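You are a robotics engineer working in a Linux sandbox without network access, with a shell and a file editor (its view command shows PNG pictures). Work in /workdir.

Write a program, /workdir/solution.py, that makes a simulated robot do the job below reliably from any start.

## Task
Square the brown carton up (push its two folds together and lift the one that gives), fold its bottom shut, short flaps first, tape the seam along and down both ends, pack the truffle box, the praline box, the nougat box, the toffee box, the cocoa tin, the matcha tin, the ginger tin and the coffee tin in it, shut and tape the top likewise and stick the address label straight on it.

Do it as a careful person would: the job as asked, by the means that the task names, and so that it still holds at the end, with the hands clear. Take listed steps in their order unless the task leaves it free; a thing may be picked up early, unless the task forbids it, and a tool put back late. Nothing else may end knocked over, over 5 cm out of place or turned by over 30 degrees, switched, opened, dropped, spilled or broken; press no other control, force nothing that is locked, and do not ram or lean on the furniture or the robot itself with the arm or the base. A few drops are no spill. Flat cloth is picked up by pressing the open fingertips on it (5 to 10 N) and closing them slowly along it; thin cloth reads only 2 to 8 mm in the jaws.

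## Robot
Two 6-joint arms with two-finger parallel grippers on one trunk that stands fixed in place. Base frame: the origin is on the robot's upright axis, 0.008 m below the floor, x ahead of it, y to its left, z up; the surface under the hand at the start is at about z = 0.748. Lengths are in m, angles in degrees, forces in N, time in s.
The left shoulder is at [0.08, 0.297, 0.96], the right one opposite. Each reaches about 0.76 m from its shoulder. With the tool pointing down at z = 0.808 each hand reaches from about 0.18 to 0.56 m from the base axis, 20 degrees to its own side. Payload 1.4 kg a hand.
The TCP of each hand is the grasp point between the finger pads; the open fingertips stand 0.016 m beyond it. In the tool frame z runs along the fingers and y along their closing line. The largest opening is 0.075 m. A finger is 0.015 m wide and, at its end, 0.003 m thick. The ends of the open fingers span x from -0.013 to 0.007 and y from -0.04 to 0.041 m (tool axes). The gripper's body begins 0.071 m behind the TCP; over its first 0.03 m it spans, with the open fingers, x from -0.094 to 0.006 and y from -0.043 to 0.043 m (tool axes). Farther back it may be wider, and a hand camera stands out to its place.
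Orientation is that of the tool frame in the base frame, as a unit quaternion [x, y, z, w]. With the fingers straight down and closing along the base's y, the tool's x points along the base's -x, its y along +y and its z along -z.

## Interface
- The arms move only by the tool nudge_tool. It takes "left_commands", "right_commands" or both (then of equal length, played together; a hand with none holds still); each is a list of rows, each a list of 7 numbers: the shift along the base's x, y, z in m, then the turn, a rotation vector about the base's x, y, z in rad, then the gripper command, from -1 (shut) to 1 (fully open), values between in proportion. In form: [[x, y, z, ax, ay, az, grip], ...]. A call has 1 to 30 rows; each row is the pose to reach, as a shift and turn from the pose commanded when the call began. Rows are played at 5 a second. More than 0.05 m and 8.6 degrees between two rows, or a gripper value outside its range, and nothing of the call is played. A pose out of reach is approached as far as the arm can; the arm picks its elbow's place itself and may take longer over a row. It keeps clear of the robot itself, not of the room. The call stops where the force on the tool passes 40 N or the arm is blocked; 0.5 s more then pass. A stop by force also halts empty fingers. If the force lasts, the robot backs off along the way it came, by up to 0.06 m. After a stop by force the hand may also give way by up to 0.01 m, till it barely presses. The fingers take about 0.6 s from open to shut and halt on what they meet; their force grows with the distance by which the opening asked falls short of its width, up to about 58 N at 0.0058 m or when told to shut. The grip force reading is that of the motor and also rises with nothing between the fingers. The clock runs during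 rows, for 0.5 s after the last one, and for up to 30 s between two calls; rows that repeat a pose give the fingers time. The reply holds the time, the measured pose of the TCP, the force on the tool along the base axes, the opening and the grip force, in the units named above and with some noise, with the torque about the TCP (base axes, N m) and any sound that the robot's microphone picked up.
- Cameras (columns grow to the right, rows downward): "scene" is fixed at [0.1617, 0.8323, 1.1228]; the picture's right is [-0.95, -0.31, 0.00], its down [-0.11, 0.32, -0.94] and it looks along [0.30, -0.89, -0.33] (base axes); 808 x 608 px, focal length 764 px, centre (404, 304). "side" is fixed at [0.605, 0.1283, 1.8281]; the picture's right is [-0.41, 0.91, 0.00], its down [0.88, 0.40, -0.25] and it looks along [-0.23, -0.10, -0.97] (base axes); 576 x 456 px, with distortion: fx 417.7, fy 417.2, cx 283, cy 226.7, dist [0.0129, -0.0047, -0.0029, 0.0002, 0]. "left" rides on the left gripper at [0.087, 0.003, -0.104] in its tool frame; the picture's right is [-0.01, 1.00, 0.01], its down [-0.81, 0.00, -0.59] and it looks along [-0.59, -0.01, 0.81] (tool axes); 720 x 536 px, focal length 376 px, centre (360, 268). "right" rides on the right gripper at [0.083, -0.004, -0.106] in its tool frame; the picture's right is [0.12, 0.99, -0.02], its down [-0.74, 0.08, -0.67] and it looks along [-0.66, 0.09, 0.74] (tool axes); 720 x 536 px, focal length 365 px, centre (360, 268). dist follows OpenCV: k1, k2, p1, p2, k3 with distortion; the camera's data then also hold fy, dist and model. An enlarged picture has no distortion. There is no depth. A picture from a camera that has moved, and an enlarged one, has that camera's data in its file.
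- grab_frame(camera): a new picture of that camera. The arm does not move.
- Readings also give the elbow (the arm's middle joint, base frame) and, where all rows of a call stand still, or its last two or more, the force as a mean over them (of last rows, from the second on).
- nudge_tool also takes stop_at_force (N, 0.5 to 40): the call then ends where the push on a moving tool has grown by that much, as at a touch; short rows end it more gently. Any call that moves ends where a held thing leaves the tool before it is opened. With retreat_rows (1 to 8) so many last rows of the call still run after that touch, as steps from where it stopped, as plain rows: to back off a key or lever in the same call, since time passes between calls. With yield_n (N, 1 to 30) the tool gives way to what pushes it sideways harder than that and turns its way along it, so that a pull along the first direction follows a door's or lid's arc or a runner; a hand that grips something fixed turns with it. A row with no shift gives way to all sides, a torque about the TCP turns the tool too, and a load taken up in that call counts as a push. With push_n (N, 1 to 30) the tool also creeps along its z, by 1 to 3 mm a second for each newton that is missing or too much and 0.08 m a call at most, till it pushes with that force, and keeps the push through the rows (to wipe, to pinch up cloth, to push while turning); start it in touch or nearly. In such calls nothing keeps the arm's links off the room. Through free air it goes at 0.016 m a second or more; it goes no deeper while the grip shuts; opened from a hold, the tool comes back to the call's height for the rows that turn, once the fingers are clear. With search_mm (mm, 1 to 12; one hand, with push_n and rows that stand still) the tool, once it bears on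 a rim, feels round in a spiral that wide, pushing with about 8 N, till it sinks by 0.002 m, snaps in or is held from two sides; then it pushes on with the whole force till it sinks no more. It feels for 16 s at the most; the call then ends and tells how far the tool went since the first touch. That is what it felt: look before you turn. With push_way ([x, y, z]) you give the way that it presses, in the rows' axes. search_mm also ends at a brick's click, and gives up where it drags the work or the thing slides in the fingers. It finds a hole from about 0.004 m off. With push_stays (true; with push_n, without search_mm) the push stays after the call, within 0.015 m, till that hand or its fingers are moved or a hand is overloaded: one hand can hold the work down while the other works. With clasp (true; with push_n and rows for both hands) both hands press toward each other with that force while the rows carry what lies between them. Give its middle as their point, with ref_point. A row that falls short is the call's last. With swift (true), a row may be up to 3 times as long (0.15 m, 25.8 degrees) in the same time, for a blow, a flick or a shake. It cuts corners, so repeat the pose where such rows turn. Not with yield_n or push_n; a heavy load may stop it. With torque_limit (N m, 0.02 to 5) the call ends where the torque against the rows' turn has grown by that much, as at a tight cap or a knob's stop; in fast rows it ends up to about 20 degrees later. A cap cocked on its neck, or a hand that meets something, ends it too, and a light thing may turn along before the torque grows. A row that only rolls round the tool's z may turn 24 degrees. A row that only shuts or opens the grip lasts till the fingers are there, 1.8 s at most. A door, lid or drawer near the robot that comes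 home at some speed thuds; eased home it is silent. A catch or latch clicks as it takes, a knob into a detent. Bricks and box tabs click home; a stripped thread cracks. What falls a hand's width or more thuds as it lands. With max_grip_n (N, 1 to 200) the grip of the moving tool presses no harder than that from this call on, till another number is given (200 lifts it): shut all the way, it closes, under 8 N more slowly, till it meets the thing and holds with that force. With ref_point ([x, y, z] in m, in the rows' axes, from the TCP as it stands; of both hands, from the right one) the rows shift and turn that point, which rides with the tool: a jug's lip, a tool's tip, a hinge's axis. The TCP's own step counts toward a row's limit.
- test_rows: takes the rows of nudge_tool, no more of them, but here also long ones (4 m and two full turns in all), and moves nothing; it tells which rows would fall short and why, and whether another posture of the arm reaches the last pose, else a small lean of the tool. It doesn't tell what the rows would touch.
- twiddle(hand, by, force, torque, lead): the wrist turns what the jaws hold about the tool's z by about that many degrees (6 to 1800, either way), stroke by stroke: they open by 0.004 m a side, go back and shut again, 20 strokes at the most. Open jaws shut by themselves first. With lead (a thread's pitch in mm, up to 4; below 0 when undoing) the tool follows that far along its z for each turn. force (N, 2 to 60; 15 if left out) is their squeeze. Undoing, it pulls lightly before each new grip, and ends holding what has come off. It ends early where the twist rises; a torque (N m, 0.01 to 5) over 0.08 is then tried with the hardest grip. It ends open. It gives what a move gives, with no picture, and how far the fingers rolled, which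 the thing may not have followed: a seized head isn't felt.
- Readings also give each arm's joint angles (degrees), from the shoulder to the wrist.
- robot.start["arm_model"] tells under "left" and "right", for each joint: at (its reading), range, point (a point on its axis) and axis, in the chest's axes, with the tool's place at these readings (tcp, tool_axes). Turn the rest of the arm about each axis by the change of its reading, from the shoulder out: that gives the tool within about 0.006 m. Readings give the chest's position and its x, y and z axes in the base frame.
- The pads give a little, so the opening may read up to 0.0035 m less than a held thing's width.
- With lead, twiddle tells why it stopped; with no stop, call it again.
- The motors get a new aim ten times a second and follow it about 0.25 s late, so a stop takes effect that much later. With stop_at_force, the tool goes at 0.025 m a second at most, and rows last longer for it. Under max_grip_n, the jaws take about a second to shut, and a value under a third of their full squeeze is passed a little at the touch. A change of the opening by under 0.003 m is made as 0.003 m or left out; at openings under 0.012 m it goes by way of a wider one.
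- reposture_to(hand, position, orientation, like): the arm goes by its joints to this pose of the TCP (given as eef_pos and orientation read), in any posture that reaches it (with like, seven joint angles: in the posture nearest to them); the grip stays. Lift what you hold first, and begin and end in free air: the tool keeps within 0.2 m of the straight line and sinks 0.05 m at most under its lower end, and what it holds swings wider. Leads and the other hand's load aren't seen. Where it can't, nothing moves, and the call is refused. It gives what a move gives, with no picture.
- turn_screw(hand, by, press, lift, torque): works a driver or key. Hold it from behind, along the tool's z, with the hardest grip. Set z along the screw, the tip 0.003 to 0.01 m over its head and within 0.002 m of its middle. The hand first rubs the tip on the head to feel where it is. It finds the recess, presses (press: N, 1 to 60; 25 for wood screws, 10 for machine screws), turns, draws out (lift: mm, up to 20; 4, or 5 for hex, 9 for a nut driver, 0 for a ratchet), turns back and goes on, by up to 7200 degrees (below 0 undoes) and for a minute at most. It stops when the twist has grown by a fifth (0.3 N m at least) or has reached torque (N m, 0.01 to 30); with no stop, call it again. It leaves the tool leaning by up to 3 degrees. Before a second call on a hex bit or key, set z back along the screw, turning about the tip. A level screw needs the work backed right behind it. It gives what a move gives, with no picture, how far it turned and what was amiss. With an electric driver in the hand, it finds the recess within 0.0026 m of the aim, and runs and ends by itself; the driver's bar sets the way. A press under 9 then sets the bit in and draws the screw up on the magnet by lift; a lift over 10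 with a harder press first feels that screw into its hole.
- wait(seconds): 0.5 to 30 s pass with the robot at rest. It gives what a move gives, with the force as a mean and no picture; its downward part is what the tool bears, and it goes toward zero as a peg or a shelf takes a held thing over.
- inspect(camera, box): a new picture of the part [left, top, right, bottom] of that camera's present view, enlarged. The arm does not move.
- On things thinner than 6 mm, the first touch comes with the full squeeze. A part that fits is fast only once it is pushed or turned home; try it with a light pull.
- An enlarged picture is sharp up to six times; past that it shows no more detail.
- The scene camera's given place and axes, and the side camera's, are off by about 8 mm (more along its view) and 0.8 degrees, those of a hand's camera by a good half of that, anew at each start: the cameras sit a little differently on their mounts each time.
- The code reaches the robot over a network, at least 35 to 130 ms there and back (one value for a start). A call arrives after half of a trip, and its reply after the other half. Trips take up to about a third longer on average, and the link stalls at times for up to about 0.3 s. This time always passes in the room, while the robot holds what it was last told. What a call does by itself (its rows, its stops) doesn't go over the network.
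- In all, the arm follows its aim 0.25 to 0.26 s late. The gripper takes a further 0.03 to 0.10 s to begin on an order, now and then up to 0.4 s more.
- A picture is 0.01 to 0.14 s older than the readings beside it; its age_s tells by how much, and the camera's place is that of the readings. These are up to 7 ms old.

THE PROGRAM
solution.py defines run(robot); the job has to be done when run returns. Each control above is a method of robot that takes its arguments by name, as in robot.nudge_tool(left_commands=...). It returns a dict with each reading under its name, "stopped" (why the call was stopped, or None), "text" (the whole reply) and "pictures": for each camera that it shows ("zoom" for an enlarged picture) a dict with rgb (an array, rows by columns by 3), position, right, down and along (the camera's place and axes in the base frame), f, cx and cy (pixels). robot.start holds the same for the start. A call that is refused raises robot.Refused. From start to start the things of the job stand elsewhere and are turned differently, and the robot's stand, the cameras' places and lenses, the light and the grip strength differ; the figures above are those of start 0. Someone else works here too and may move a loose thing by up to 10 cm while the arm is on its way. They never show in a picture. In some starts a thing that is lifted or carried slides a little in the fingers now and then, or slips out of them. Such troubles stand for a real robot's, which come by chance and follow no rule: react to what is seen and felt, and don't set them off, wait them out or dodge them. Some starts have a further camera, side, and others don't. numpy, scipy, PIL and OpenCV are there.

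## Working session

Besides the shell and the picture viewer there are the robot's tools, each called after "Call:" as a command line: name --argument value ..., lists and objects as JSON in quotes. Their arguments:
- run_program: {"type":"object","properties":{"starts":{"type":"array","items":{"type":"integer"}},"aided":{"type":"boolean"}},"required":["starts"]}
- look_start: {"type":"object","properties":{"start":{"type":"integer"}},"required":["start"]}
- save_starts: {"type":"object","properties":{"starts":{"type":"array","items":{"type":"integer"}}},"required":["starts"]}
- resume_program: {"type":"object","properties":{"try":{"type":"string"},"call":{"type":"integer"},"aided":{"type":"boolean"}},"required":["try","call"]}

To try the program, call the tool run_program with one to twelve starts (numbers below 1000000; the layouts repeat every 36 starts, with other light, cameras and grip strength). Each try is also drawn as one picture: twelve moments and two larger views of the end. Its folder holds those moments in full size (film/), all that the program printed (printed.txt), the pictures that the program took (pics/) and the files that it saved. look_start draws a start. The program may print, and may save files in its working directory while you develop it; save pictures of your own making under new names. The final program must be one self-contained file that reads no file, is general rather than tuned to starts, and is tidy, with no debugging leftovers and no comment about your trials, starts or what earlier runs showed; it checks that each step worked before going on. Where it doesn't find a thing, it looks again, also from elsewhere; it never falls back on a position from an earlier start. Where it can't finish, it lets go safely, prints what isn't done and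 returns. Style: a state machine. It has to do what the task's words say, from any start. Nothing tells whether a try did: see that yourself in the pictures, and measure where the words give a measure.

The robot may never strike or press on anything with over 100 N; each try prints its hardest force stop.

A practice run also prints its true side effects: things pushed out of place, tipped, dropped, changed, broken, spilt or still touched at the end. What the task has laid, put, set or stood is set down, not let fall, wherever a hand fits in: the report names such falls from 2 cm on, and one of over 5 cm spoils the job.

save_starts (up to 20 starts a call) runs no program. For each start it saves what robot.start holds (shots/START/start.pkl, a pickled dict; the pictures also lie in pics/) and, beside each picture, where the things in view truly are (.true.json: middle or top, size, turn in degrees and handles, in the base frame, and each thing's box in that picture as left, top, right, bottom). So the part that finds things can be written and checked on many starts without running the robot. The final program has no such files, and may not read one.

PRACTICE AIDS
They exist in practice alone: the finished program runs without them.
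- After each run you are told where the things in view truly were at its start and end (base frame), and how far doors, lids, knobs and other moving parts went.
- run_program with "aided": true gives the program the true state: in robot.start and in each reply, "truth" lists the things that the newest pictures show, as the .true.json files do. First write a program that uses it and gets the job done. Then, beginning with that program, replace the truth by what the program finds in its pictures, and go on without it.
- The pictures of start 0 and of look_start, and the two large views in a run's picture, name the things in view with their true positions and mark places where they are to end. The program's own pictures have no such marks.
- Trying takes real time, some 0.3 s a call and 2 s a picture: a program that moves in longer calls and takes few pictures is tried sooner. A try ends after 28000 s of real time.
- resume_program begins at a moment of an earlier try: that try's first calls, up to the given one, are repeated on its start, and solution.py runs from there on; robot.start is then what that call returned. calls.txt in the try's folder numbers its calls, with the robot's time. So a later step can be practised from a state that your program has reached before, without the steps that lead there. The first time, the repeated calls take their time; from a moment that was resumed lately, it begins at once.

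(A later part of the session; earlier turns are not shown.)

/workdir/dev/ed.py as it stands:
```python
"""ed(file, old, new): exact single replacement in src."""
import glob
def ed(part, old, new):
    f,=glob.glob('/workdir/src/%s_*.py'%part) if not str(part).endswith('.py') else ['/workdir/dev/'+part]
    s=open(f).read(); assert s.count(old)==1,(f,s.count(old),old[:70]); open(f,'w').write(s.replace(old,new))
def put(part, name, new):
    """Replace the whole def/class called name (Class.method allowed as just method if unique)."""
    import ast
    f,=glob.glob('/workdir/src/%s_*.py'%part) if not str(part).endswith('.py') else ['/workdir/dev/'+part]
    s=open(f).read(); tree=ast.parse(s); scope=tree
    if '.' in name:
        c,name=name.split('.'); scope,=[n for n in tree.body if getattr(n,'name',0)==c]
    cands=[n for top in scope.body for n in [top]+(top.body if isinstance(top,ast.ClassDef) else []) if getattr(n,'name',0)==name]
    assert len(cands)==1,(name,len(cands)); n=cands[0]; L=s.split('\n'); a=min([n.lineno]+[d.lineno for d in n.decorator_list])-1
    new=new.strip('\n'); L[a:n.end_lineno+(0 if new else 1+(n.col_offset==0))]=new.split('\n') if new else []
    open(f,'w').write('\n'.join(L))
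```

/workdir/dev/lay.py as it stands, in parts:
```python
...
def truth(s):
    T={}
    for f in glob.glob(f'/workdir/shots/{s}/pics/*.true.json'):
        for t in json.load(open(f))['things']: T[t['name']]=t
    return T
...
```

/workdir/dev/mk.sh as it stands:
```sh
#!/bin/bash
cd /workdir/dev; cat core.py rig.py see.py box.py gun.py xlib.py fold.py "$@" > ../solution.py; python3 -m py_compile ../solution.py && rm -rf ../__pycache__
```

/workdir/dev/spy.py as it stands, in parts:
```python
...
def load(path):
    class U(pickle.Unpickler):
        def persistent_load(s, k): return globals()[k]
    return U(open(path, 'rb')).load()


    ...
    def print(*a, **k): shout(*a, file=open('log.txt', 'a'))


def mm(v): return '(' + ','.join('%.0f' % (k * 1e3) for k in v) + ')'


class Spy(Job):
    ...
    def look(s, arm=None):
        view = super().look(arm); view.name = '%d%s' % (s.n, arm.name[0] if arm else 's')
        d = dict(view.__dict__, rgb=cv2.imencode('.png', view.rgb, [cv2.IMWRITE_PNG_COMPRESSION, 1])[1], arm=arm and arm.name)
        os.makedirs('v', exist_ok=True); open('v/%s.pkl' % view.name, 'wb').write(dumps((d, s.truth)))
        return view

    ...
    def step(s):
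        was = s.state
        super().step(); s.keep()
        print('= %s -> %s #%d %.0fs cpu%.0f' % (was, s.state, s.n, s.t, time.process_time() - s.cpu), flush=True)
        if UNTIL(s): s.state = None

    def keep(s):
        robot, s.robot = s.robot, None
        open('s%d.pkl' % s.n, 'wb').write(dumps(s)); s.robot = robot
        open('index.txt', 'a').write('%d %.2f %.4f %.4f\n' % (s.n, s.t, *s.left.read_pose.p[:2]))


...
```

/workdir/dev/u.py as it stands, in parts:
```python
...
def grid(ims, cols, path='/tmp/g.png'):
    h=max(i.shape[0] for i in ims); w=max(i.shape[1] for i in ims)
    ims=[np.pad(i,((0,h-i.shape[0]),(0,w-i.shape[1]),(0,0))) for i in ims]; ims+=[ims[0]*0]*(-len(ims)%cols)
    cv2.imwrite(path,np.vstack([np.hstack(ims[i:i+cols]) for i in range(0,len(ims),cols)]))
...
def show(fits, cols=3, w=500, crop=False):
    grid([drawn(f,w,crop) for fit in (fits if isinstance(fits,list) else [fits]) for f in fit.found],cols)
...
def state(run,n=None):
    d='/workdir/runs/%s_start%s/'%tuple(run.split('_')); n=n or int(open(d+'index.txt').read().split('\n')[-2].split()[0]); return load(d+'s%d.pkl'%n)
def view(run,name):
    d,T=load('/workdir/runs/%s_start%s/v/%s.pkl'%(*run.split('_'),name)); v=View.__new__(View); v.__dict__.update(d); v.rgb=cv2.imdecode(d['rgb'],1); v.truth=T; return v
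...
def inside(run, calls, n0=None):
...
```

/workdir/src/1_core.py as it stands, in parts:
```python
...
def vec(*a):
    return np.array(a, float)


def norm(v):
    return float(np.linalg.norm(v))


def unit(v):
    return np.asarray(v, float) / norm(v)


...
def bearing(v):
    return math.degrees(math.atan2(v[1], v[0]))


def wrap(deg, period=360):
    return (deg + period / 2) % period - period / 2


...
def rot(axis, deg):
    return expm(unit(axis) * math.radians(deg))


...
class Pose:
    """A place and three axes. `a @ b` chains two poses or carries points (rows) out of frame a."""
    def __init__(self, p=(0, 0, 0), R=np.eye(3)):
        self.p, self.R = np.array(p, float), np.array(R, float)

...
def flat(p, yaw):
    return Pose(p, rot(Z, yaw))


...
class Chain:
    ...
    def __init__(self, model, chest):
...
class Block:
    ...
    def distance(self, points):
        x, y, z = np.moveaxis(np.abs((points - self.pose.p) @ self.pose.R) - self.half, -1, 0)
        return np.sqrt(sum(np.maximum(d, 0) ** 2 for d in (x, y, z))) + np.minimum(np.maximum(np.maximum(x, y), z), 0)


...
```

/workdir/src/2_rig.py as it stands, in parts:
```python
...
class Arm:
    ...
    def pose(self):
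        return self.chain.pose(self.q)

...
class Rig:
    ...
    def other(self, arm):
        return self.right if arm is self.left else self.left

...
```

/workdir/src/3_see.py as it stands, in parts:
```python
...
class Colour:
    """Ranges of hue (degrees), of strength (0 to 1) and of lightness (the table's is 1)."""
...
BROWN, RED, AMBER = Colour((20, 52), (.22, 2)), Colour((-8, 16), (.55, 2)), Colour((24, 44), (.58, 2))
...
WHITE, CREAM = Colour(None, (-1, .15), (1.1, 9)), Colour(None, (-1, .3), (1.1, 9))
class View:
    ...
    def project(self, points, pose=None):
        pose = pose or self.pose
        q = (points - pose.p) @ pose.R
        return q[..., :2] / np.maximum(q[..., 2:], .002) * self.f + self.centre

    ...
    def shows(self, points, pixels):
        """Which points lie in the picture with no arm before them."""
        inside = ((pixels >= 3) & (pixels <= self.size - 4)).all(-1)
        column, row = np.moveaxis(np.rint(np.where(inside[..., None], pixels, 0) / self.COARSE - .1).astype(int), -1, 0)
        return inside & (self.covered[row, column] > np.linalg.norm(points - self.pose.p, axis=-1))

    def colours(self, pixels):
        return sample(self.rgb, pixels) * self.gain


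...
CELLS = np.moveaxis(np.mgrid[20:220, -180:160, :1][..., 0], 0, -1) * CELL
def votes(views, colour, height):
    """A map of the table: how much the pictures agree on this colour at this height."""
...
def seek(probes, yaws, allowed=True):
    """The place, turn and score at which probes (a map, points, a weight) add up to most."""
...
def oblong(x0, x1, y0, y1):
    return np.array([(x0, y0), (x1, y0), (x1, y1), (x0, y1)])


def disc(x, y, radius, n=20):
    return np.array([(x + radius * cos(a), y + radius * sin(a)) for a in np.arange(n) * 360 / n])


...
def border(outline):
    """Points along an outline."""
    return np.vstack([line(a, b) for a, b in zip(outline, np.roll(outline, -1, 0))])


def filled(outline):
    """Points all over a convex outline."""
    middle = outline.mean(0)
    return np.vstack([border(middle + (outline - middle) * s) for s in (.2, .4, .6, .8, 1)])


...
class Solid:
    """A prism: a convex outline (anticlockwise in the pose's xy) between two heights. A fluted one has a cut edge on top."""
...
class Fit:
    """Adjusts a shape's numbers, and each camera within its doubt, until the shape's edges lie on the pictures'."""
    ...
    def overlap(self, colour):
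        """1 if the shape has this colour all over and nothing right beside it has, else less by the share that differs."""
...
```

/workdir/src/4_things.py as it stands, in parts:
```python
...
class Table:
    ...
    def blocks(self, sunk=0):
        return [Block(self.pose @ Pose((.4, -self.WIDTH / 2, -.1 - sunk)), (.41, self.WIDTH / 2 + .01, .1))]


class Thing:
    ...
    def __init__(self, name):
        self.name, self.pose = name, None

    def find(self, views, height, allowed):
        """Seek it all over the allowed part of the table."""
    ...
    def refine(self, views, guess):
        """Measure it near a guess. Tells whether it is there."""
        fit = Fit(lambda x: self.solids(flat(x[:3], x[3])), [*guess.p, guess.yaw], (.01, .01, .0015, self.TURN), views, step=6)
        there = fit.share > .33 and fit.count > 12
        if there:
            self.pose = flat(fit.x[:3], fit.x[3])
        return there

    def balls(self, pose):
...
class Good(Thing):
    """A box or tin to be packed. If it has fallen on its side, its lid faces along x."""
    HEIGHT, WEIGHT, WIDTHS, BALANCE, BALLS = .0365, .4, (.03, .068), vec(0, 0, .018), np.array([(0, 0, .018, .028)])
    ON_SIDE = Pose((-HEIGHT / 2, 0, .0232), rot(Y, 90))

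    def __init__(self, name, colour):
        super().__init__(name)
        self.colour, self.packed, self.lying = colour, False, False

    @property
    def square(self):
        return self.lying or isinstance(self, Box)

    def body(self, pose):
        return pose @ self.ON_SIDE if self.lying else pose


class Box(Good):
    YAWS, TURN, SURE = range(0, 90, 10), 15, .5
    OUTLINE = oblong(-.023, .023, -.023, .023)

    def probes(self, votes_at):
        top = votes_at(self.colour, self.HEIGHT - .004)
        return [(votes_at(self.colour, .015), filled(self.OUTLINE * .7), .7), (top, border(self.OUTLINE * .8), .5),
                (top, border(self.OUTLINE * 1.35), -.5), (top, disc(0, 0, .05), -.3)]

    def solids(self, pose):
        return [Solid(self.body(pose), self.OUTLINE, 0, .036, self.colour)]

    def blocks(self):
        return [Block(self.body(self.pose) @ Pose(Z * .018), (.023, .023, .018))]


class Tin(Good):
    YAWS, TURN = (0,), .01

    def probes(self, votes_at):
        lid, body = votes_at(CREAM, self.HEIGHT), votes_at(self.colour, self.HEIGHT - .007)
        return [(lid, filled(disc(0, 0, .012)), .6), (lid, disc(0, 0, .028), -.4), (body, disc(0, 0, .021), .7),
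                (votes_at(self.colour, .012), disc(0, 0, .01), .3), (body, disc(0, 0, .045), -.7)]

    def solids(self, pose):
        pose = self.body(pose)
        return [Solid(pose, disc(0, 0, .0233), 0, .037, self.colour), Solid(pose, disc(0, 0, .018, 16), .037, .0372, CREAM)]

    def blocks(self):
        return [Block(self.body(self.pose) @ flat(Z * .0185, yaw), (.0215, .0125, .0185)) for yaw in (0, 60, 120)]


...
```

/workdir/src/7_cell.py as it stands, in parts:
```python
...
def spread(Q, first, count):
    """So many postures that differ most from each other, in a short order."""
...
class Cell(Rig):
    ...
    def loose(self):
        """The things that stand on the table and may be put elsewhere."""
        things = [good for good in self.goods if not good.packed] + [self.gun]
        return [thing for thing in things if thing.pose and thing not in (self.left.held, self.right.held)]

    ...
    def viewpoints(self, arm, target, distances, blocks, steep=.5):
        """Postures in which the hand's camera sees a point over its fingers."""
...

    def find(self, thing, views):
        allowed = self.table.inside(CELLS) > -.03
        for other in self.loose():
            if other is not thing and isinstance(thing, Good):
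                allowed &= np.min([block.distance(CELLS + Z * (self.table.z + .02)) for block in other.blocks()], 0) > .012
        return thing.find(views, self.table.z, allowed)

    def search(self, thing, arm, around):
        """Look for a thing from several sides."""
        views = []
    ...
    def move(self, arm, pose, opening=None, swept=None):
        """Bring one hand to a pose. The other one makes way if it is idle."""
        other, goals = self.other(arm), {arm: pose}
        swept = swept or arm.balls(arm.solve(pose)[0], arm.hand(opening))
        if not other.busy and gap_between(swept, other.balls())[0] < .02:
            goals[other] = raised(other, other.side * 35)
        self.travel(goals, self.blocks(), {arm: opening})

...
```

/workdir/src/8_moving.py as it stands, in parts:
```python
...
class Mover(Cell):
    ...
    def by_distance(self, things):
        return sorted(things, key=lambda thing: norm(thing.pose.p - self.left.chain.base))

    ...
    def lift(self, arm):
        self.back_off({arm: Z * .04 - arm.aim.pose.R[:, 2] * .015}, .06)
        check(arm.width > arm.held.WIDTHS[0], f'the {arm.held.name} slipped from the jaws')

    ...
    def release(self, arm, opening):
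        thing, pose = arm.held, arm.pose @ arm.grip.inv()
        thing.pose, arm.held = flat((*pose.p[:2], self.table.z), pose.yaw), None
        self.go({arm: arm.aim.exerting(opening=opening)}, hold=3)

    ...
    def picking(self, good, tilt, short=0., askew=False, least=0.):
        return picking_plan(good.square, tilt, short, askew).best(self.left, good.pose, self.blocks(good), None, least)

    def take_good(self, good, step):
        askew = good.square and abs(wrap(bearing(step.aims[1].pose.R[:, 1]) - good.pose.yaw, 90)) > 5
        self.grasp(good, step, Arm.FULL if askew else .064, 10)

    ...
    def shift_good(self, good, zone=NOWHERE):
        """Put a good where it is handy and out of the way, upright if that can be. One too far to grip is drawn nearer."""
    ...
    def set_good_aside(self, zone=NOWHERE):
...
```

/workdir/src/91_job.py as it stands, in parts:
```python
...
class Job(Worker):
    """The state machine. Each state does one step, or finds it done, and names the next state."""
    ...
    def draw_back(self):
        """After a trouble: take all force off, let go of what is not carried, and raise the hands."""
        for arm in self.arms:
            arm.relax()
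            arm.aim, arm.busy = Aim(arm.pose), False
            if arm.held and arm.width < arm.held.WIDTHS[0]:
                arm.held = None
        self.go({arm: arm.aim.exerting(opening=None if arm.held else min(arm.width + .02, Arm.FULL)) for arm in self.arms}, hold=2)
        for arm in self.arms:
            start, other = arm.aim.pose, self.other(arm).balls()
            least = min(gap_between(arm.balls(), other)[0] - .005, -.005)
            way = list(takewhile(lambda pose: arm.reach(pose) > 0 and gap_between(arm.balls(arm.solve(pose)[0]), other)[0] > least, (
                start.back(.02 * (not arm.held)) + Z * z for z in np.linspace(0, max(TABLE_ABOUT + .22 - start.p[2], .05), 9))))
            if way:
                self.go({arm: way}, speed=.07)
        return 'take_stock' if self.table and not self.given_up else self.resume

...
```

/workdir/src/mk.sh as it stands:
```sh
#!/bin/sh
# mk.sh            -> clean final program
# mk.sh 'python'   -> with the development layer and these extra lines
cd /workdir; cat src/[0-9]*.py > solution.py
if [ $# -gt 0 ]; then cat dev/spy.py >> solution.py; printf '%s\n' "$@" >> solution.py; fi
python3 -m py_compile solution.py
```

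Call:
save_starts --starts '[36,37,38,39,40,41,42,43,44,45,46,47,48,49,50,51,52,53]'

```text
shots/36: start.pkl, pics/000_scene.true.json, pics/000_right.true.json, pics/000_left.true.json, pics/000_side.true.json
shots/37: start.pkl, pics/000_scene.true.json, pics/000_right.true.json, pics/000_left.true.json, pics/000_side.true.json
shots/38: start.pkl, pics/000_scene.true.json, pics/000_right.true.json, pics/000_left.true.json, pics/000_side.true.json
shots/39: start.pkl, pics/000_scene.true.json, pics/000_right.true.json, pics/000_left.true.json, pics/000_side.true.json
shots/40: start.pkl, pics/000_scene.true.json, pics/000_right.true.json, pics/000_left.true.json, pics/000_side.true.json
shots/41: start.pkl, pics/000_scene.true.json, pics/000_right.true.json, pics/000_left.true.json, pics/000_side.true.json
shots/42: start.pkl, pics/000_scene.true.json, pics/000_right.true.json, pics/000_left.true.json, pics/000_side.true.json
shots/43: start.pkl, pics/000_scene.true.json, pics/000_right.true.json, pics/000_left.true.json, pics/000_side.true.json
shots/44: start.pkl, pics/000_scene.true.json, pics/000_right.true.json, pics/000_left.true.json, pics/000_side.true.json
shots/45: start.pkl, pics/000_scene.true.json, pics/000_right.true.json, pics/000_left.true.json, pics/000_side.true.json
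shots/46: start.pkl, pics/000_scene.true.json, pics/000_right.true.json, pics/000_left.true.json, pics/000_side.true.json
shots/47: start.pkl, pics/000_scene.true.json, pics/000_right.true.json, pics/000_left.true.json, pics/000_side.true.json
shots/48: start.pkl, pics/000_scene.true.json, pics/000_right.true.json, pics/000_left.true.json, pics/000_side.true.json
shots/49: start.pkl, pics/000_scene.true.json, pics/000_right.true.json, pics/000_left.true.json, pics/000_side.true.json
shots/50: start.pkl, pics/000_scene.true.json, pics/000_right.true.json, pics/000_left.true.json, pics/000_side.true.json
shots/51: start.pkl, pics/000_scene.true.json, pics/000_right.true.json, pics/000_left.true.json, pics/000_side.true.json
shots/52: start.pkl, pics/000_scene.true.json, pics/000_right.true.json, pics/000_left.true.json, pics/000_side.true.json
shots/53: start.pkl, pics/000_scene.true.json, pics/000_right.true.json, pics/000_left.true.json, pics/000_side.true.json
```

```bash
cd /workdir; python3 - <<'E'
import json,glob
mx={}
for f in glob.glob('shots/*/pics/000_*.true.json'):
    d=json.load(open(f)); d=d if isinstance(d,list) else d.get('things',d)
    for t in d:
        if t['name'].endswith((' tin',' box')):
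            k=int(f.split('/')[1]); mx[k]=max(mx.get(k,0),t.get('tilt',-1))
print(sorted(mx.items())); print(t)
E
cat > /tmp/hook.py <<'E'
def HOOK(j):
    j.step()
    arm=j.left; n=0
    for g,tilt in zip(j.by_distance(j.goods),(48,-40)*4):
        st=j.picking(g,tilt,.006*np.sign(tilt))
        if st.merit<=0: tilt=8-tilt; st=j.picking(g,tilt,.006*np.sign(tilt))
        print(g.name,st.merit)
        if st.merit<=0: continue
        try:
            j.take_good(g,st); j.lift(arm)
            arm.grip,g.lying=Good.ON_SIDE@flat((0,0,0),180*(tilt<0))@flat((0,0,0),90-bearing(arm.grip.R[:,1]))@arm.grip,True
            print(arm.grip.R.round(2))
            j.set_good_aside()
        except Trouble as t:
            print(t); j.draw_back(); arm.held and j.release(arm,.07)
        print(g.name,mm(g.pose.p),g.pose.yaw,j.truth[g.name])
    for q in spread(j.viewpoints(arm,vec(.42,.36,j.table.z),(.32,.4),j.blocks()),arm.q,5):
        j.move(arm,arm.chain.pose(q),Arm.FULL); j.look(arm)
    j.look(); j.keep(); j.state=None
E
grep -n "def good_grip" -A6 src/6_plans.py; grep -n "^DOWN\|^PAD\|^TIP\|OFF_MIDDLE =" src/*.py
```

```text
[(0, 0), (1, 0), (2, 0), (3, 0), (4, 0), (5, 0), (6, 0), (7, 0), (8, 0), (9, 0), (10, 0), (11, 0), (12, 0), (13, 0), (14, 0), (15, 0), (16, 0), (17, 0), (36, 0), (37, 0), (38, 0), (39, 0), (40, 0), (41, 0), (42, 0), (43, 0), (44, 0), (45, 0), (46, 0), (47, 0), (48, 0), (49, 0), (50, 0), (51, 0), (52, 0), (53, 0)]
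{'name': 'brown carton left wall', 'centre': [0.442, 0.067, 0.748], 'moves': 'turns', 'axis': [-0.98, -0.22, 0.0], 'pivot': [0.459, -0.011, 0.749], 'now': 2.0, 'shut_open': [90.0, 0.0], 'box': [0, 168, 182, 300]}
266:def good_grip(tilt, short=0.):
267-    """The tool on a good, tilted about the jaws' closing line."""
268-    return tip_at(vec(-short, 0, Good.HEIGHT - np.interp(tilt, (20, 30), (.007, .011))), rot(Y, -tilt) @ DOWN, PAD)
269-
270-
271-@cache
272-def dragging_plan():
src/1_core.py:111:TIP = vec(-.003, 0, .016)
src/6_plans.py:12:DOWN, NOWHERE = frame(-Z, -X), np.zeros((0, 4))
src/6_plans.py:14:PAD = vec(-.003, 0, .006)
src/6_plans.py:263:OFF_MIDDLE = .005
```

```bash
cd /workdir; src/mk.sh "$(cat /tmp/hook.py)"
```

```text
(no output)
```

Call:
run_program --starts '[3]' --aided true

```text
start 3: the program ran to its end; ended at 295 s after 166 calls; force stops 0; side effects: none; picture: runs/081_start3/film.png
truly, at the start (base frame, m): brown carton middle [0.409, 0.085, 0.734], turned -81.0 degrees; truffle box middle [0.626, 0.345, 0.75], turned 70.0 degrees; brown carton inside top [0.365, 0.078, 0.816], turned -81.0 degrees; praline box middle [0.269, 0.316, 0.75], turned 162.0 degrees; nougat box middle [0.471, 0.382, 0.75], turned 169.0 degrees; toffee box middle [0.553, 0.255, 0.75], turned 14.0 degrees; cocoa tin middle [0.37, 0.435, 0.751], turned -123.0 degrees; matcha tin middle [0.364, 0.245, 0.751], turned -71.0 degrees; ginger tin middle [0.467, 0.528, 0.751], turned 21.0 degrees; coffee tin middle [0.461, 0.279, 0.751], turned 153.0 degrees; address label middle [0.402, -0.404, 0.808], turned -118.0 degrees; brown carton front bottom flap middle [0.319, 0.07, 0.734], turned to 0.0 degrees (shut 90.0, open 0.0); brown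 carton left bottom flap middle [0.317, 0.106, 0.741], turned to 0.0 degrees (shut 90.0, open 0.0); brown carton back bottom flap middle [0.344, -0.087, 0.744], turned to 0.0 degrees (shut 90.0, open 0.0); brown carton right bottom flap middle [0.354, -0.121, 0.737], turned to -0.0 degrees (shut 90.0, open 0.0); brown carton left wall middle [0.403, 0.12, 0.741], turned to 2.0 degrees (shut 90.0, open 0.0)
truly, at the end (base frame, m): brown carton middle [0.409, 0.085, 0.734], turned -81.0 degrees; truffle box middle [0.375, 0.564, 0.755], turned 143.0 degrees; brown carton inside top [0.365, 0.078, 0.816], turned -81.0 degrees; praline box middle [0.249, 0.569, 0.755], turned -97.0 degrees; nougat box middle [0.437, 0.394, 0.755], turned -136.0 degrees; toffee box middle [0.286, 0.262, 0.755], turned -145.0 degrees; cocoa tin middle [0.318, 0.375, 0.756], turned -28.0 degrees; matcha tin middle [0.321, 0.5, 0.756], turned -60.0 degrees; ginger tin middle [0.378, 0.448, 0.756], turned -66.0 degrees; coffee tin middle [0.392, 0.297, 0.756], turned -90.0 degrees; address label middle [0.402, -0.404, 0.808], turned -118.0 degrees; brown carton left bottom flap middle [0.317, 0.106, 0.741], turned to 0.0 degrees (shut 90.0, open 0.0); brown carton front bottom flap middle [0.319, 0.07, 0.734], turned to 0.0 degrees (shut 90.0, open 0.0); brown carton left wall middle [0.403, 0.12, 0.741], turned to 2.0 degrees (shut 90.0, open 0.0); brown carton right bottom flap middle [0.354, -0.121, 0.737], turned to -0.0 degrees (shut 90.0, open 0.0); brown carton right wall middle [0.44, -0.108, 0.737], turned to 2.0 degrees (shut 90.0, open 0.0)
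truly, parts that move: brown carton front bottom flap turns from 90 (shut) to 0 (open) degrees: 0 at the start, 0 to 0 on the way, 0 at the end; brown carton left bottom flap turns from 90 (shut) to 0 (open) degrees: 0 at the start, 0 to 0 on the way, 0 at the end; brown carton back bottom flap turns from 90 (shut) to 0 (open) degrees: 0 at the start, 0 to 0 on the way, 0 at the end; brown carton right bottom flap turns from 90 (shut) to 0 (open) degrees: -0 at the start, -0 to -0 on the way, -0 at the end; brown carton left wall turns from 90 (shut) to 0 (open) degrees: 2 at the start, 2 to 2 on the way, 2 at the end; brown carton back wall turns from 90 (shut) to 0 (open) degrees: 178 at the start, 178 to 178 on the way, 178 at the end; brown carton left top flap turns from 90 (shut) to 0 (open) degrees: 0 at the start, 0 to 0 on the way, 0 at the end; brown carton front top flap turns from 90 (shut) to 0 (open) degrees: 0 at the start, 0 to 0 on the way, 0 at the end
done 0 {} 166
```

```bash
cd /workdir; ls runs/081_start3/v | sort -n | tail -7; cat dev/u.py | head -60; dev/q <<'E'
from u import *
import os
names=sorted((f[:-4] for f in os.listdir('/workdir/runs/081_start3/v')),key=lambda k:int(k[:-1]))[-6:]
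vs=[view('081_3',n) for n in names]
grid([v.rgb for v in vs])
E
```

```text
142l.pkl
156l.pkl
158l.pkl
160l.pkl
163l.pkl
165l.pkl
166s.pkl
import os; os.environ['OPENBLAS_NUM_THREADS']='1'
import glob, pickle, time, json, sys
from PIL import Image
for f in sorted(glob.glob('/workdir/src/[0-9]*.py')): exec(compile(open(f).read(), f, 'exec'))
np.set_printoptions(precision=3, suppress=True, linewidth=170)
SURVEYED=[1,2,4,7,9,10,11,13,14,15,16,17]
def start_of(n): return pickle.load(open(f'/workdir/shots/{n}/start.pkl','rb'))
def arms_of(n):
    s=start_of(n); return [Arm(h,s['arm_model'][h],s) for h in ('left','right')]
def survey_views(n, arms, names=None, run='059'):
    d=f'/workdir/runs/{run}_start{n}/'; out=[]
    for c in pickle.load(open(d+'log.pkl','rb')):
        if c['cam']=='side' or not c['name'] or (names and c['name'] not in names): continue
        for a,r in zip(arms,c['arms']): a.read_pose,a.read_q,a.width=Pose(r['p'],r['R']),r['q'],r['w']
        v=View(dict(c,rgb=np.array(Image.open(d+c['name']+'.png').convert('RGB'))),arms,{a.name:a for a in arms}.get(c['cam'])); v.name=c['name']; out.append(v)
    return out
def truth_of(n): return pickle.load(open(f'/workdir/runs/059_start{n}/truth.pkl','rb'))
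def grid(ims, cols, path='/tmp/g.png'):
    h=max(i.shape[0] for i in ims); w=max(i.shape[1] for i in ims)
    ims=[np.pad(i,((0,h-i.shape[0]),(0,w-i.shape[1]),(0,0))) for i in ims]; ims+=[ims[0]*0]*(-len(ims)%cols)
    cv2.imwrite(path,np.vstack([np.hstack(ims[i:i+cols]) for i in range(0,len(ims),cols)]))
def drawn(found, w=400, crop=False):
    m,off,pl=found; v=m.view; im=v.rgb[:,:,::-1]; o=np.zeros(2)
    if crop:
        c=(m.pixels.max(0)+m.pixels.min(0))/2; r=max((m.pixels.max(0)-m.pixels.min(0))*(.5,.67))+15; o=c-(r,r*.75)
        im=cv2.getRectSubPix(np.ascontiguousarray(im),(int(2*r),int(1.5*r)),tuple(map(float,c))); o=c-(np.array(im.shape[1::-1])-1)/2
    s=w/im.shape[1]; im=cv2.resize(im,None,fx=s,fy=s,interpolation=cv2.INTER_AREA if s<1 else cv2.INTER_CUBIC)
    for p,f,t in zip((m.pixels-o+.5)*s-.5,off,pl):
        cv2.circle(im,tuple(np.round(p*8).astype(int).tolist()),9,(0,255,0) if t>.4 and abs(f)<1.5 else (0,0,255) if t>.4 else (255,0,0),-1,cv2.LINE_AA,3)
    cv2.putText(im,getattr(v,'name',''),(3,14),0,.5,(0,255,255),1); return im
def show(fits, cols=3, w=500, crop=False):
    grid([drawn(f,w,crop) for fit in (fits if isinstance(fits,list) else [fits]) for f in fit.found],cols)
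def calibrated(n):
    x=pickle.load(open('/workdir/dev/cal.pkl','rb'))[n]; arms=arms_of(n)
    arms[0].calibrate(x[4:19]); arms[1].calibrate(x[19:34]); V=survey_views(n,arms)
    for v in V:
        if not v.arm: v.pose=v.given@twist(x[34:])
    T=truth_of(n); t=T['brown carton']; G=flat(x[:3],x[3])@flat(vec(*t['centre'])-Z*BOARD/2,t['yaw']).inv()
    return arms,V,x,{k:flat(G@t['centre'],t['yaw']) for k,t in T.items() if 'yaw' in t and 'centre' in t}
exec(compile(open('/workdir/dev/spy.py').read(),'/workdir/dev/spy.py','exec'))
def state(run,n=None):
    d='/workdir/runs/%s_start%s/'%tuple(run.split('_')); n=n or int(open(d+'index.txt').read().split('\n')[-2].split()[0]); return load(d+'s%d.pkl'%n)
def view(run,name):
    d,T=load('/workdir/runs/%s_start%s/v/%s.pkl'%(*run.split('_'),name)); v=View.__new__(View); v.__dict__.update(d); v.rgb=cv2.imdecode(d['rgb'],1); v.truth=T; return v
def why(arm,pose,blocks,opening=.045,hand=None):
    q,m=arm.solve(pose); S=Space(arm.chain,hand_balls(opening) if hand is None else hand,blocks); c,r=arm.chain.balls(q,S.hand); r=r+S.slack
    g=sorted(((b.distance(c[0,3:])-r[3:]).min(),i,int((b.distance(c[0,3:])-r[3:]).argmin())+3-len(arm.chain.link)) for i,b in enumerate(S.blocks))[:2]
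    return 'm%.0f q%s '%(m,np.degrees(q).round().astype(int))+' '.join('gap%.0f blk%s ball%d'%(a*1e3,mm(S.blocks[i].pose.p),k) for a,i,k in g)
def unfolded(v,c,px=2000):
    """picture of left wall, top and right wall laid flat"""
    s,y=np.meshgrid(np.arange(-.225,.225,1/px),np.arange(.085,-.085,-1/px)); h=LONG/2+BOARD
    P=c.pose@np.column_stack([np.clip(s,-h,h).ravel(),y.ravel(),(BOARD-np.maximum(np.abs(s)-h,0)).ravel()])
    uv=v.project(P)[0] if isinstance(v.project(P),tuple) else v.project(P)
    im=cv2.remap(v.rgb[:,:,::-1],uv[:,:2].reshape(*s.shape,2).astype(np.float32),None,cv2.INTER_LINEAR)
    for k in (-h-.05,-h,h,h+.05): cv2.line(im,(int((k+.225)*px),0),(int((k+.225)*px),25),(255,255,0),1); cv2.line(im,(int((k+.225)*px),im.shape[0]),(int((k+.225)*px),im.shape[0]-25),(255,255,0),1)
    return im
def truths(run):
    f=open('/workdir/runs/%s_start%s/truths.pkl'%tuple(run.split('_')),'rb'); out={}
    while True:
        try: n,t,a=pickle.load(f); out[n]=(t,a)Traceback (most recent call last):
  File "/tmp/last_q.py", line 5, in <module>
    grid([v.rgb for v in vs])
    ~~~~^^^^^^^^^^^^^^^^^^^^^
TypeError: grid() missing 1 required positional argument: 'cols'
```

```bash
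cd /workdir; dev/q <<'E'
from u import *
vs=[view('081_3',n) for n in '156l 158l 160l 163l 165l 166s'.split()]
grid([cv2.resize(v.rgb[:,:,::-1],None,fx=.75,fy=.75,interpolation=cv2.INTER_AREA) for v in vs],3)
E
```

```text
(no output)
```

View /tmp/g.png

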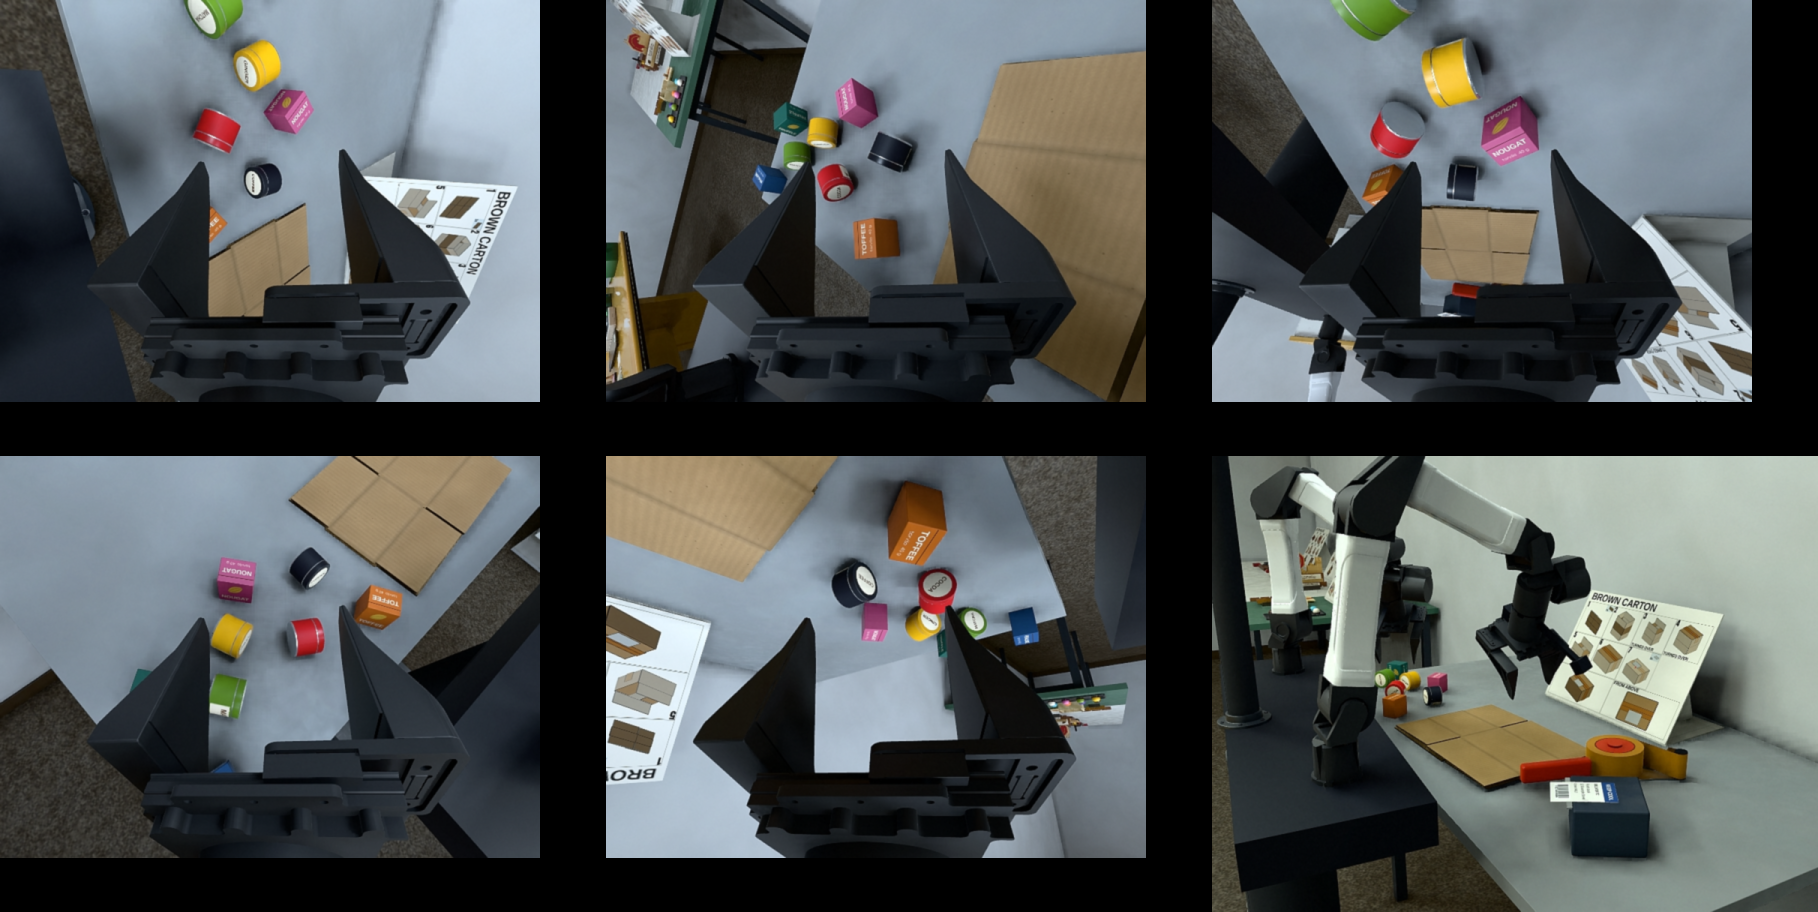

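```bash
cd /workdir; dev/q <<'E'
from u import *
j=state('081_3')
for names in ('156l 158l 166s','160l 163l 166s'):
  vs=[view('081_3',n) for n in names.split()]
  for v in vs:
    if v.name[-1]=='s': v.pose=v.given@j.scene_error
  for g in j.goods:
    at=lambda c,z: votes(vs,c,j.table.z+z); true=g.pose
    allowed=j.table.inside(CELLS)>-.03
    for o in j.loose():
        if o is not g: allowed&=np.min([b.distance(CELLS+Z*(j.table.z+.02)) for b in o.blocks()],0)>.012
    p0,_,s0=seek(g.probes(at),g.YAWS,allowed)
    p,y,s=seek(Box(g.name,g.colour).probes(at),Box.YAWS,allowed)
    out=[]
    for ly,yaw in [(False,y)]+[(True,a) for a in range(0,360,45)]:
        g.lying=ly
        f=Fit(lambda x:g.solids(flat(x[:3],x[3])),[*p[:2],j.table.z,yaw],(.01,.01,.0015,15),vs,step=6)
        out.append('%.2f/%.2f@%.0f'%(f.share,f.overlap(g.colour),wrap(f.x[3]-true.yaw)))
    print(g.name[:6],'%.2f'%s0,mm((p0-true.p)[:2]),'%.2f'%s,mm((p-true.p)[:2]),out[0],'|',*sorted(out[1:])[::-1][:4])
E
```

```text
truffl 0.86 (-5,34) 0.86 (-5,34) 0.24/0.41@-160 | 0.28/0.20@140 0.26/0.39@4 0.22/0.21@-34 0.20/0.28@-128
pralin 1.05 (-9,37) 1.05 (-9,37) 0.53/0.46@-164 | 0.32/0.33@-128 0.29/0.36@96 0.27/0.36@-84 0.27/0.33@52
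nougat 1.13 (-3,0) 1.13 (-3,0) 0.35/0.60@-64 | 0.64/0.75@-178 0.62/0.75@2 0.55/0.68@-90 0.52/0.68@90
toffee 1.16 (-8,9) 1.16 (-8,9) 0.75/0.84@-90 | 0.87/0.85@180 0.85/0.85@0 0.53/0.76@105 0.53/0.76@-75
cocoa  0.74 (300,-553) 0.70 (190,-588) 0.14/-0.50@-170 | 0.29/-0.46@118 0.25/-0.43@-152 0.21/-0.50@-106 0.18/-0.46@-62
matcha 0.77 (10,1) 1.02 (5,6) 0.20/0.22@-178 | 0.49/0.31@1 0.34/0.46@-173 0.30/0.24@-34 0.30/0.18@-125
ginger 0.67 (-4,1) 0.99 (6,6) 0.19/0.51@177 | 0.68/0.60@4 0.34/0.47@-113 0.31/0.55@155 0.31/0.52@-16
coffee 0.77 (214,-15) 0.91 (-1,-5) 0.21/0.45@-100 | 0.66/0.37@0 0.47/0.37@178 0.30/0.45@-92 0.26/0.34@-136
truffl 0.31 (480,-311) 0.31 (480,-311) 0.00/0.00@-159 | 0.00/0.00@96 0.00/0.00@6 0.00/0.00@51 0.00/0.00@141
pralin 0.44 (211,-1018) 0.44 (211,-1018) 0.26/0.67@-112 | 0.21/0.55@-42 0.20/0.55@136 0.18/0.64@51 0.18/0.64@-129
nougat 1.10 (-3,10) 1.10 (-3,10) 0.46/0.72@-85 | 0.88/0.82@1 0.77/0.82@-179 0.44/0.62@90 0.42/0.62@-90
toffee 1.13 (-3,9) 1.13 (-3,9) 0.37/0.48@-63 | 0.82/0.67@2 0.79/0.72@-177 0.58/0.58@-79 0.55/0.59@100
cocoa  0.46 (690,237) 0.51 (-5,-13) 0.21/0.38@-161 | 0.36/0.45@177 0.34/0.45@-4 0.25/0.40@78 0.22/0.41@-102
matcha 0.78 (15,-4) 0.76 (5,-9) 0.28/0.47@-179 | 0.58/0.67@1 0.57/0.67@-179 0.42/0.42@-87 0.38/0.42@93
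ginger 0.57 (-4,1) 0.88 (1,-4) 0.15/0.55@175 | 0.61/0.64@2 0.61/0.62@-2 0.48/0.64@-178 0.28/0.56@107
coffee 0.62 (-201,10) 0.90 (-1,0) 0.25/0.44@-111 | 0.54/0.33@1 0.37/0.33@-179 0.29/0.38@47 0.28/0.35@137
```

```bash
cd /workdir; head -22 src/1_core.py; dev/q <<'E'
from ed import *
ed(4,'''        self.name, self.pose = name, None

    def find''','''        self.name, self.pose, self.dropped = name, None, False

    def find''')
ed(4,'''        """Measure it near a guess. Tells whether it is there."""''','''        """Measure it near a guess. Tells how well the pictures bear it out: 0 if it is not there."""''')
ed(4,'''            self.pose = flat(fit.x[:3], fit.x[3])
        return there
''','''            self.pose = flat(fit.x[:3], fit.x[3])
        return fit.share * there
''')
ed(4,'''        return pose @ self.ON_SIDE if self.lying else pose
''','''        return pose @ self.ON_SIDE if self.lying else pose

    def probes(self, votes_at):
        top = votes_at(self.colour, self.HEIGHT - .004)
        return [(votes_at(self.colour, .015), filled(self.OUTLINE * .7), .7), (top, border(self.OUTLINE * .8), .5),
                (top, border(self.OUTLINE * 1.35), -.5), (top, disc(0, 0, .05), -.3)]

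    def find(self, views, height, allowed):
        """One that was dropped is also sought lying."""
        self.lying = False
        best = super().find(views, height, allowed)
        if self.dropped:
            place, turn, score = seek(Good.probes(self, lambda colour, z: votes(views, colour, height + z)), Box.YAWS, allowed)
            for lying, yaw in [(False, turn)] + [(True, turn + more) for more in (0, 45, 90, 135)] if score > self.SURE else ():
                trial = type(self)(self.name, self.colour, lying)
                merit = trial.refine(views, flat(place + Z * height, yaw)) - .06 * lying
                if merit > best:
                    best, self.pose, self.lying = merit, trial.pose, lying
            if self.lying and self.printed(views, -1) > self.printed(views, 1):
                self.pose = self.pose @ flat((0, 0, 0), 180)
        return best

    def printed(self, views, end):
        """Above 0 if an end of the lying good is seen to bear print, as its lid does; below 0 if it is seen to be plain."""
        points, normal = self.body(self.pose) @ np.insert(filled(disc(0, 0, .013)), 2, self.HEIGHT * (end > 0), 1), self.pose.R[:, 0] * end
        seen = [view for view in views if unit(view.pose.p - points[0]) @ normal > .4 and view.shows(points, view.project(points)).all()]
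        return sum(np.clip(view.colours(view.project(points)).std(0).max() / .08, 0, 2) - 1 for view in seen)
''')
ed(4,'''    def __init__(self, name, colour):
        super().__init__(name)
        self.colour, self.packed, self.lying = colour, False, False''','''    def __init__(self, name, colour, lying=False):
        super().__init__(name)
        self.colour, self.packed, self.lying = colour, False, lying''')
ed(4,'''    ON_SIDE = Pose((-HEIGHT / 2, 0, .0232), rot(Y, 90))
''','''    OUTLINE, ON_SIDE, TURN, SURE = oblong(-.023, .023, -.023, .023), Pose((-HEIGHT / 2, 0, .0232), rot(Y, 90)), 15, .5
''')
ed(4,'''    YAWS, TURN, SURE = range(0, 90, 10), 15, .5
    OUTLINE = oblong(-.023, .023, -.023, .023)

    def probes(self, votes_at):
        top = votes_at(self.colour, self.HEIGHT - .004)
        return [(votes_at(self.colour, .015), filled(self.OUTLINE * .7), .7), (top, border(self.OUTLINE * .8), .5),
                (top, border(self.OUTLINE * 1.35), -.5), (top, disc(0, 0, .05), -.3)]
''','''    YAWS = range(0, 90, 10)
''')
ed(4,"YAWS, TURN = (0,), .01","YAWS, SURE = (0,), .65")
ed(91,'''                arm.held = None
''','''                arm.held.dropped, arm.held = True, None
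''')
E
dev/q <<'E'
from u import *
import copy
j=state('081_3')
for names in ('156l 158l 166s','160l 163l 166s','160l 163l 165l 166s','156l 158l 160l 163l 166s'):
  vs=[view('081_3',n) for n in names.split()]; out=[]
  for g in j.goods:
    true=g.pose; g.dropped=True
    r=Job.find(j,g,vs)
    out.append('%s %.2f'%(g.name[:3],r)+(' %s%s%.0f p%.1f/%.1f'%('UL'[g.lying],mm((g.pose.p-true.p)[:2]),wrap(g.pose.yaw-true.yaw),g.printed(vs,1),g.printed(vs,-1)) if r else ''))
    g.pose,g.lying=true,True
  print(*out,sep=' | ')
E
```

```text
import math
import re
from collections import Counter
from contextlib import suppress
from functools import cache, cached_property
from itertools import product, takewhile

import numpy as np
import cv2
from scipy.spatial.transform import Rotation

X, Y, Z = np.eye(3)


# ---------------------------------------------------------------- geometry

def vec(*a):
    return np.array(a, float)


def norm(v):
    return float(np.linalg.norm(v))
tru 0.00 | pra 0.00 | nou 0.47 L(-5,2)-6 p1.0/-0.9 | tof 0.79 L(-5,5)-0 p0.0/-1.3 | coc 0.00 | mat 0.28 L(7,4)-177 p0.0/0.0 | gin 0.53 L(-4,-1)-3 p2.0/0.0 | cof 0.60 L(-4,-4)-2 p1.0/0.0
tru 0.00 | pra 0.00 | nou 0.80 L(-5,1)-2 p2.0/-0.5 | tof 0.60 L(-2,4)-10 p0.5/-0.6 | coc 0.00 | mat 0.51 L(1,-13)-179 p0.0/0.0 | gin 0.41 L(-6,-5)1 p1.0/0.0 | cof 0.41 L(-1,-4)7 p1.0/0.0
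tru 0.00 | pra 0.73 L(2,-0)0 p0.0/0.0 | nou 0.85 L(-4,1)2 p2.0/-0.5 | tof 0.80 L(-3,3)2 p0.7/-0.6 | coc 0.00 | mat 0.36 L(6,-10)-6 p0.0/0.0 | gin 0.45 L(-5,-5)1 p2.0/0.0 | cof 0.55 L(-1,-4)2 p1.0/0.0
tru 0.00 | pra 0.00 | nou 0.75 L(-4,1)-1 p3.0/-1.0 | tof 0.75 L(-4,4)0 p0.6/-1.2 | coc 0.00 | mat 0.44 L(3,-11)-178 p0.0/0.0 | gin 0.43 L(-6,-4)0 p2.0/0.0 | cof 0.43 L(-3,-4)-2 p1.0/0.0
```

```bash
cd /workdir; dev/q <<'E'
from ed import *
put(7,'Cell.find','''    def find(self, thing, views):
        """Seek a thing on the table. A good is sought where nothing else stands and two pictures show it."""
        allowed, points = self.table.inside(CELLS) > -.03, CELLS + Z * (self.table.z + .02)
        if isinstance(thing, Good):
            allowed &= sum(view.shows(points, view.project(points)) for view in views) > 1
            for block in [block for other in self.loose() if other is not thing for block in other.blocks()]:
                allowed &= block.distance(points) > .012
        return thing.find(views, self.table.z, allowed)
''')
E
dev/q <<'E'
from u import *
j=state('081_3'); g=j.goods[4]
for n in '156l 158l 160l 163l 165l'.split():
    v=view('081_3',n); c=v.colours(v.project(g.pose.p+np.array([(0,0,z) for z in (.03,.035,.04,.045)])))
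    print(n,cv2.cvtColor(c[None],cv2.COLOR_RGB2HSV)[0].round(2).tolist())
for names in ('156l 158l 166s','160l 163l 166s','160l 163l 165l 166s','156l 158l 160l 163l 166s'):
    vs=[view('081_3',n) for n in names.split()]; out=[]
    true=g.pose; g.dropped=True
    for col in (RED,Colour((-16,16),(.6,2))):
        g.colour=col
        r=Job.find(j,g,vs)
        print('%s %.2f'%(g.name[:3],r)+(' %s%s%.0f p%.1f/%.1f'%('UL'[g.lying],mm((g.pose.p-true.p)[:2]),wrap(g.pose.yaw-true.yaw),g.printed(vs,1),g.printed(vs,-1)) if r else ''),end=' | ')
        g.pose,g.lying=true,True
    print()
g=j.goods[2]
for n in '156l 158l 160l 163l 165l'.split():
    v=view('081_3',n); c=v.colours(v.project(g.pose.p+np.array([(0,0,z) for z in (.02,.03,.04)])))
    print(n,cv2.cvtColor(c[None],cv2.COLOR_RGB2HSV)[0].astype(float).round(2).tolist())
E
```

```text
156l [[357.3500061035156, 0.800000011920929, 1.309999942779541], [357.5799865722656, 0.8199999928474426, 1.2999999523162842], [358.1300048828125, 0.8399999737739563, 1.2899999618530273], [358.6700134277344, 0.8500000238418579, 1.2699999809265137]]
158l [[358.5899963378906, 0.8399999737739563, 1.1399999856948853], [358.0299987792969, 0.7799999713897705, 1.1399999856948853], [358.0400085449219, 0.7699999809265137, 1.2799999713897705], [357.8500061035156, 0.8199999928474426, 1.409999966621399]]
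160l [[36.560001373291016, 0.019999999552965164, 0.8399999737739563], [5.710000038146973, 0.25, 1.659999966621399], [357.239990234375, 0.7699999809265137, 1.5099999904632568], [357.2699890136719, 0.7799999713897705, 1.5299999713897705]]
163l [[356.9800109863281, 0.7200000286102295, 1.4800000190734863], [356.2799987792969, 0.7200000286102295, 1.4800000190734863], [356.6499938964844, 0.7300000190734863, 1.4900000095367432], [356.6199951171875, 0.7400000095367432, 1.4900000095367432]]
165l [[23.190000534057617, 0.23000000417232513, 1.25], [357.8599853515625, 0.8999999761581421, 0.8700000047683716], [357.92999267578125, 0.800000011920929, 1.3600000143051147], [358.6300048828125, 0.8299999833106995, 1.4700000286102295]]
coc 0.35 L(0,3)-13 p1.9/0.0 | coc 0.00 | 
coc 0.00 | coc 0.00 | 
coc 0.00 | coc 0.00 | 
coc 0.00 | coc 0.00 | 
156l [[337.97, 0.52, 1.36], [339.5, 0.42, 1.35], [338.86, 0.48, 1.29]]
158l [[335.72, 0.67, 0.73], [337.31, 0.56, 1.17], [341.73, 0.41, 1.66]]
160l [[337.89, 0.52, 1.48], [339.23, 0.56, 1.17], [340.51, 0.44, 1.44]]
163l [[338.15, 0.53, 1.35], [338.22, 0.53, 1.36], [3.15, 0.21, 1.59]]
165l [[336.83, 0.6, 0.94], [337.14, 0.59, 0.99], [337.67, 0.51, 1.39]]
```

```bash
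cd /workdir; dev/q <<'E'
from u import *
j=state('081_3'); g=j.goods[4]; true=g.pose
for names in ('160l 163l 165l 166s','156l 158l 160l 163l 166s'):
    vs=[view('081_3',n) for n in names.split()]
    at=lambda c,z: votes(vs,c,j.table.z+z)
    near=np.linalg.norm((CELLS-true.p)[...,:2],axis=-1)
    for al in (near<.05,near<.3,near<9):
        p,y,s=seek(Good.probes(g,at),Box.YAWS,al); print(mm(p-true.p),'%.2f'%s,end=' ')
    f=Fit(lambda x:g.solids(flat(x[:3],x[3])),[*true.p,true.yaw],(.01,.01,.0015,15),vs,step=6); print(f.share,f.count)
show(f,5,300,True)
E
```

```text
(-5,-13,-734) 0.46 (-5,-13,-734) 0.46 (95,-598,-734) 0.60 0.5056934754707312 76.86540827155113
(-0,2,-734) 0.61 (-0,2,-734) 0.61 (-0,2,-734) 0.61 0.29737678926843436 57.39372032880783
```

View /tmp/g.png

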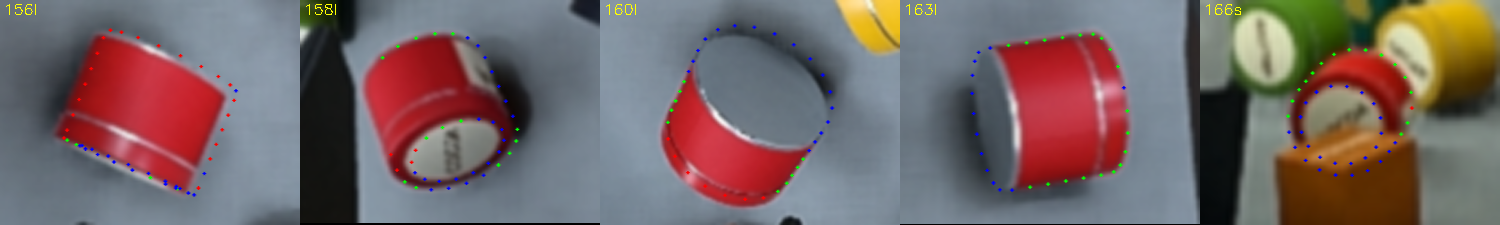

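```bash
cd /workdir; dev/q <<'E'
from ed import *
put(4,'Tin.solids','''    def solids(self, pose):
        body = Solid(self.body(pose), disc(0, 0, .0233), 0, .037, self.colour)
        return [body] if self.lying else [body, Solid(pose, disc(0, 0, .018, 16), .037, .0372, CREAM)]
''')
ed(4,"if score > self.SURE else ():","if score > .4 else ():")
E
cat > /tmp/hook.py <<'E'
RESUME=166
def HOOK(j):
    for g in j.goods+[j.gun]: g.dropped=True
    for name in ('toffee box','coffee tin','cocoa tin','nougat box','ginger tin'):
        g=next(g for g in j.goods if g.name==name)
        try:
            j.search(g,j.left,g.pose.p)
            print(name,g.lying,mm(g.pose.p),g.pose.yaw)
            for _ in range(3):
                if g.lying:
                    j.shift_good(g); j.look(j.left); print('  ->',g.lying,mm(g.pose.p),g.pose.yaw,j.truth[name].get('tilt'))
        except Trouble as t:
            print(t); j.draw_back(); j.left.held and j.set_good_aside()
    j.keep(); j.state=None
E
src/mk.sh "$(cat /tmp/hook.py)"
```

```text
(no output)
```

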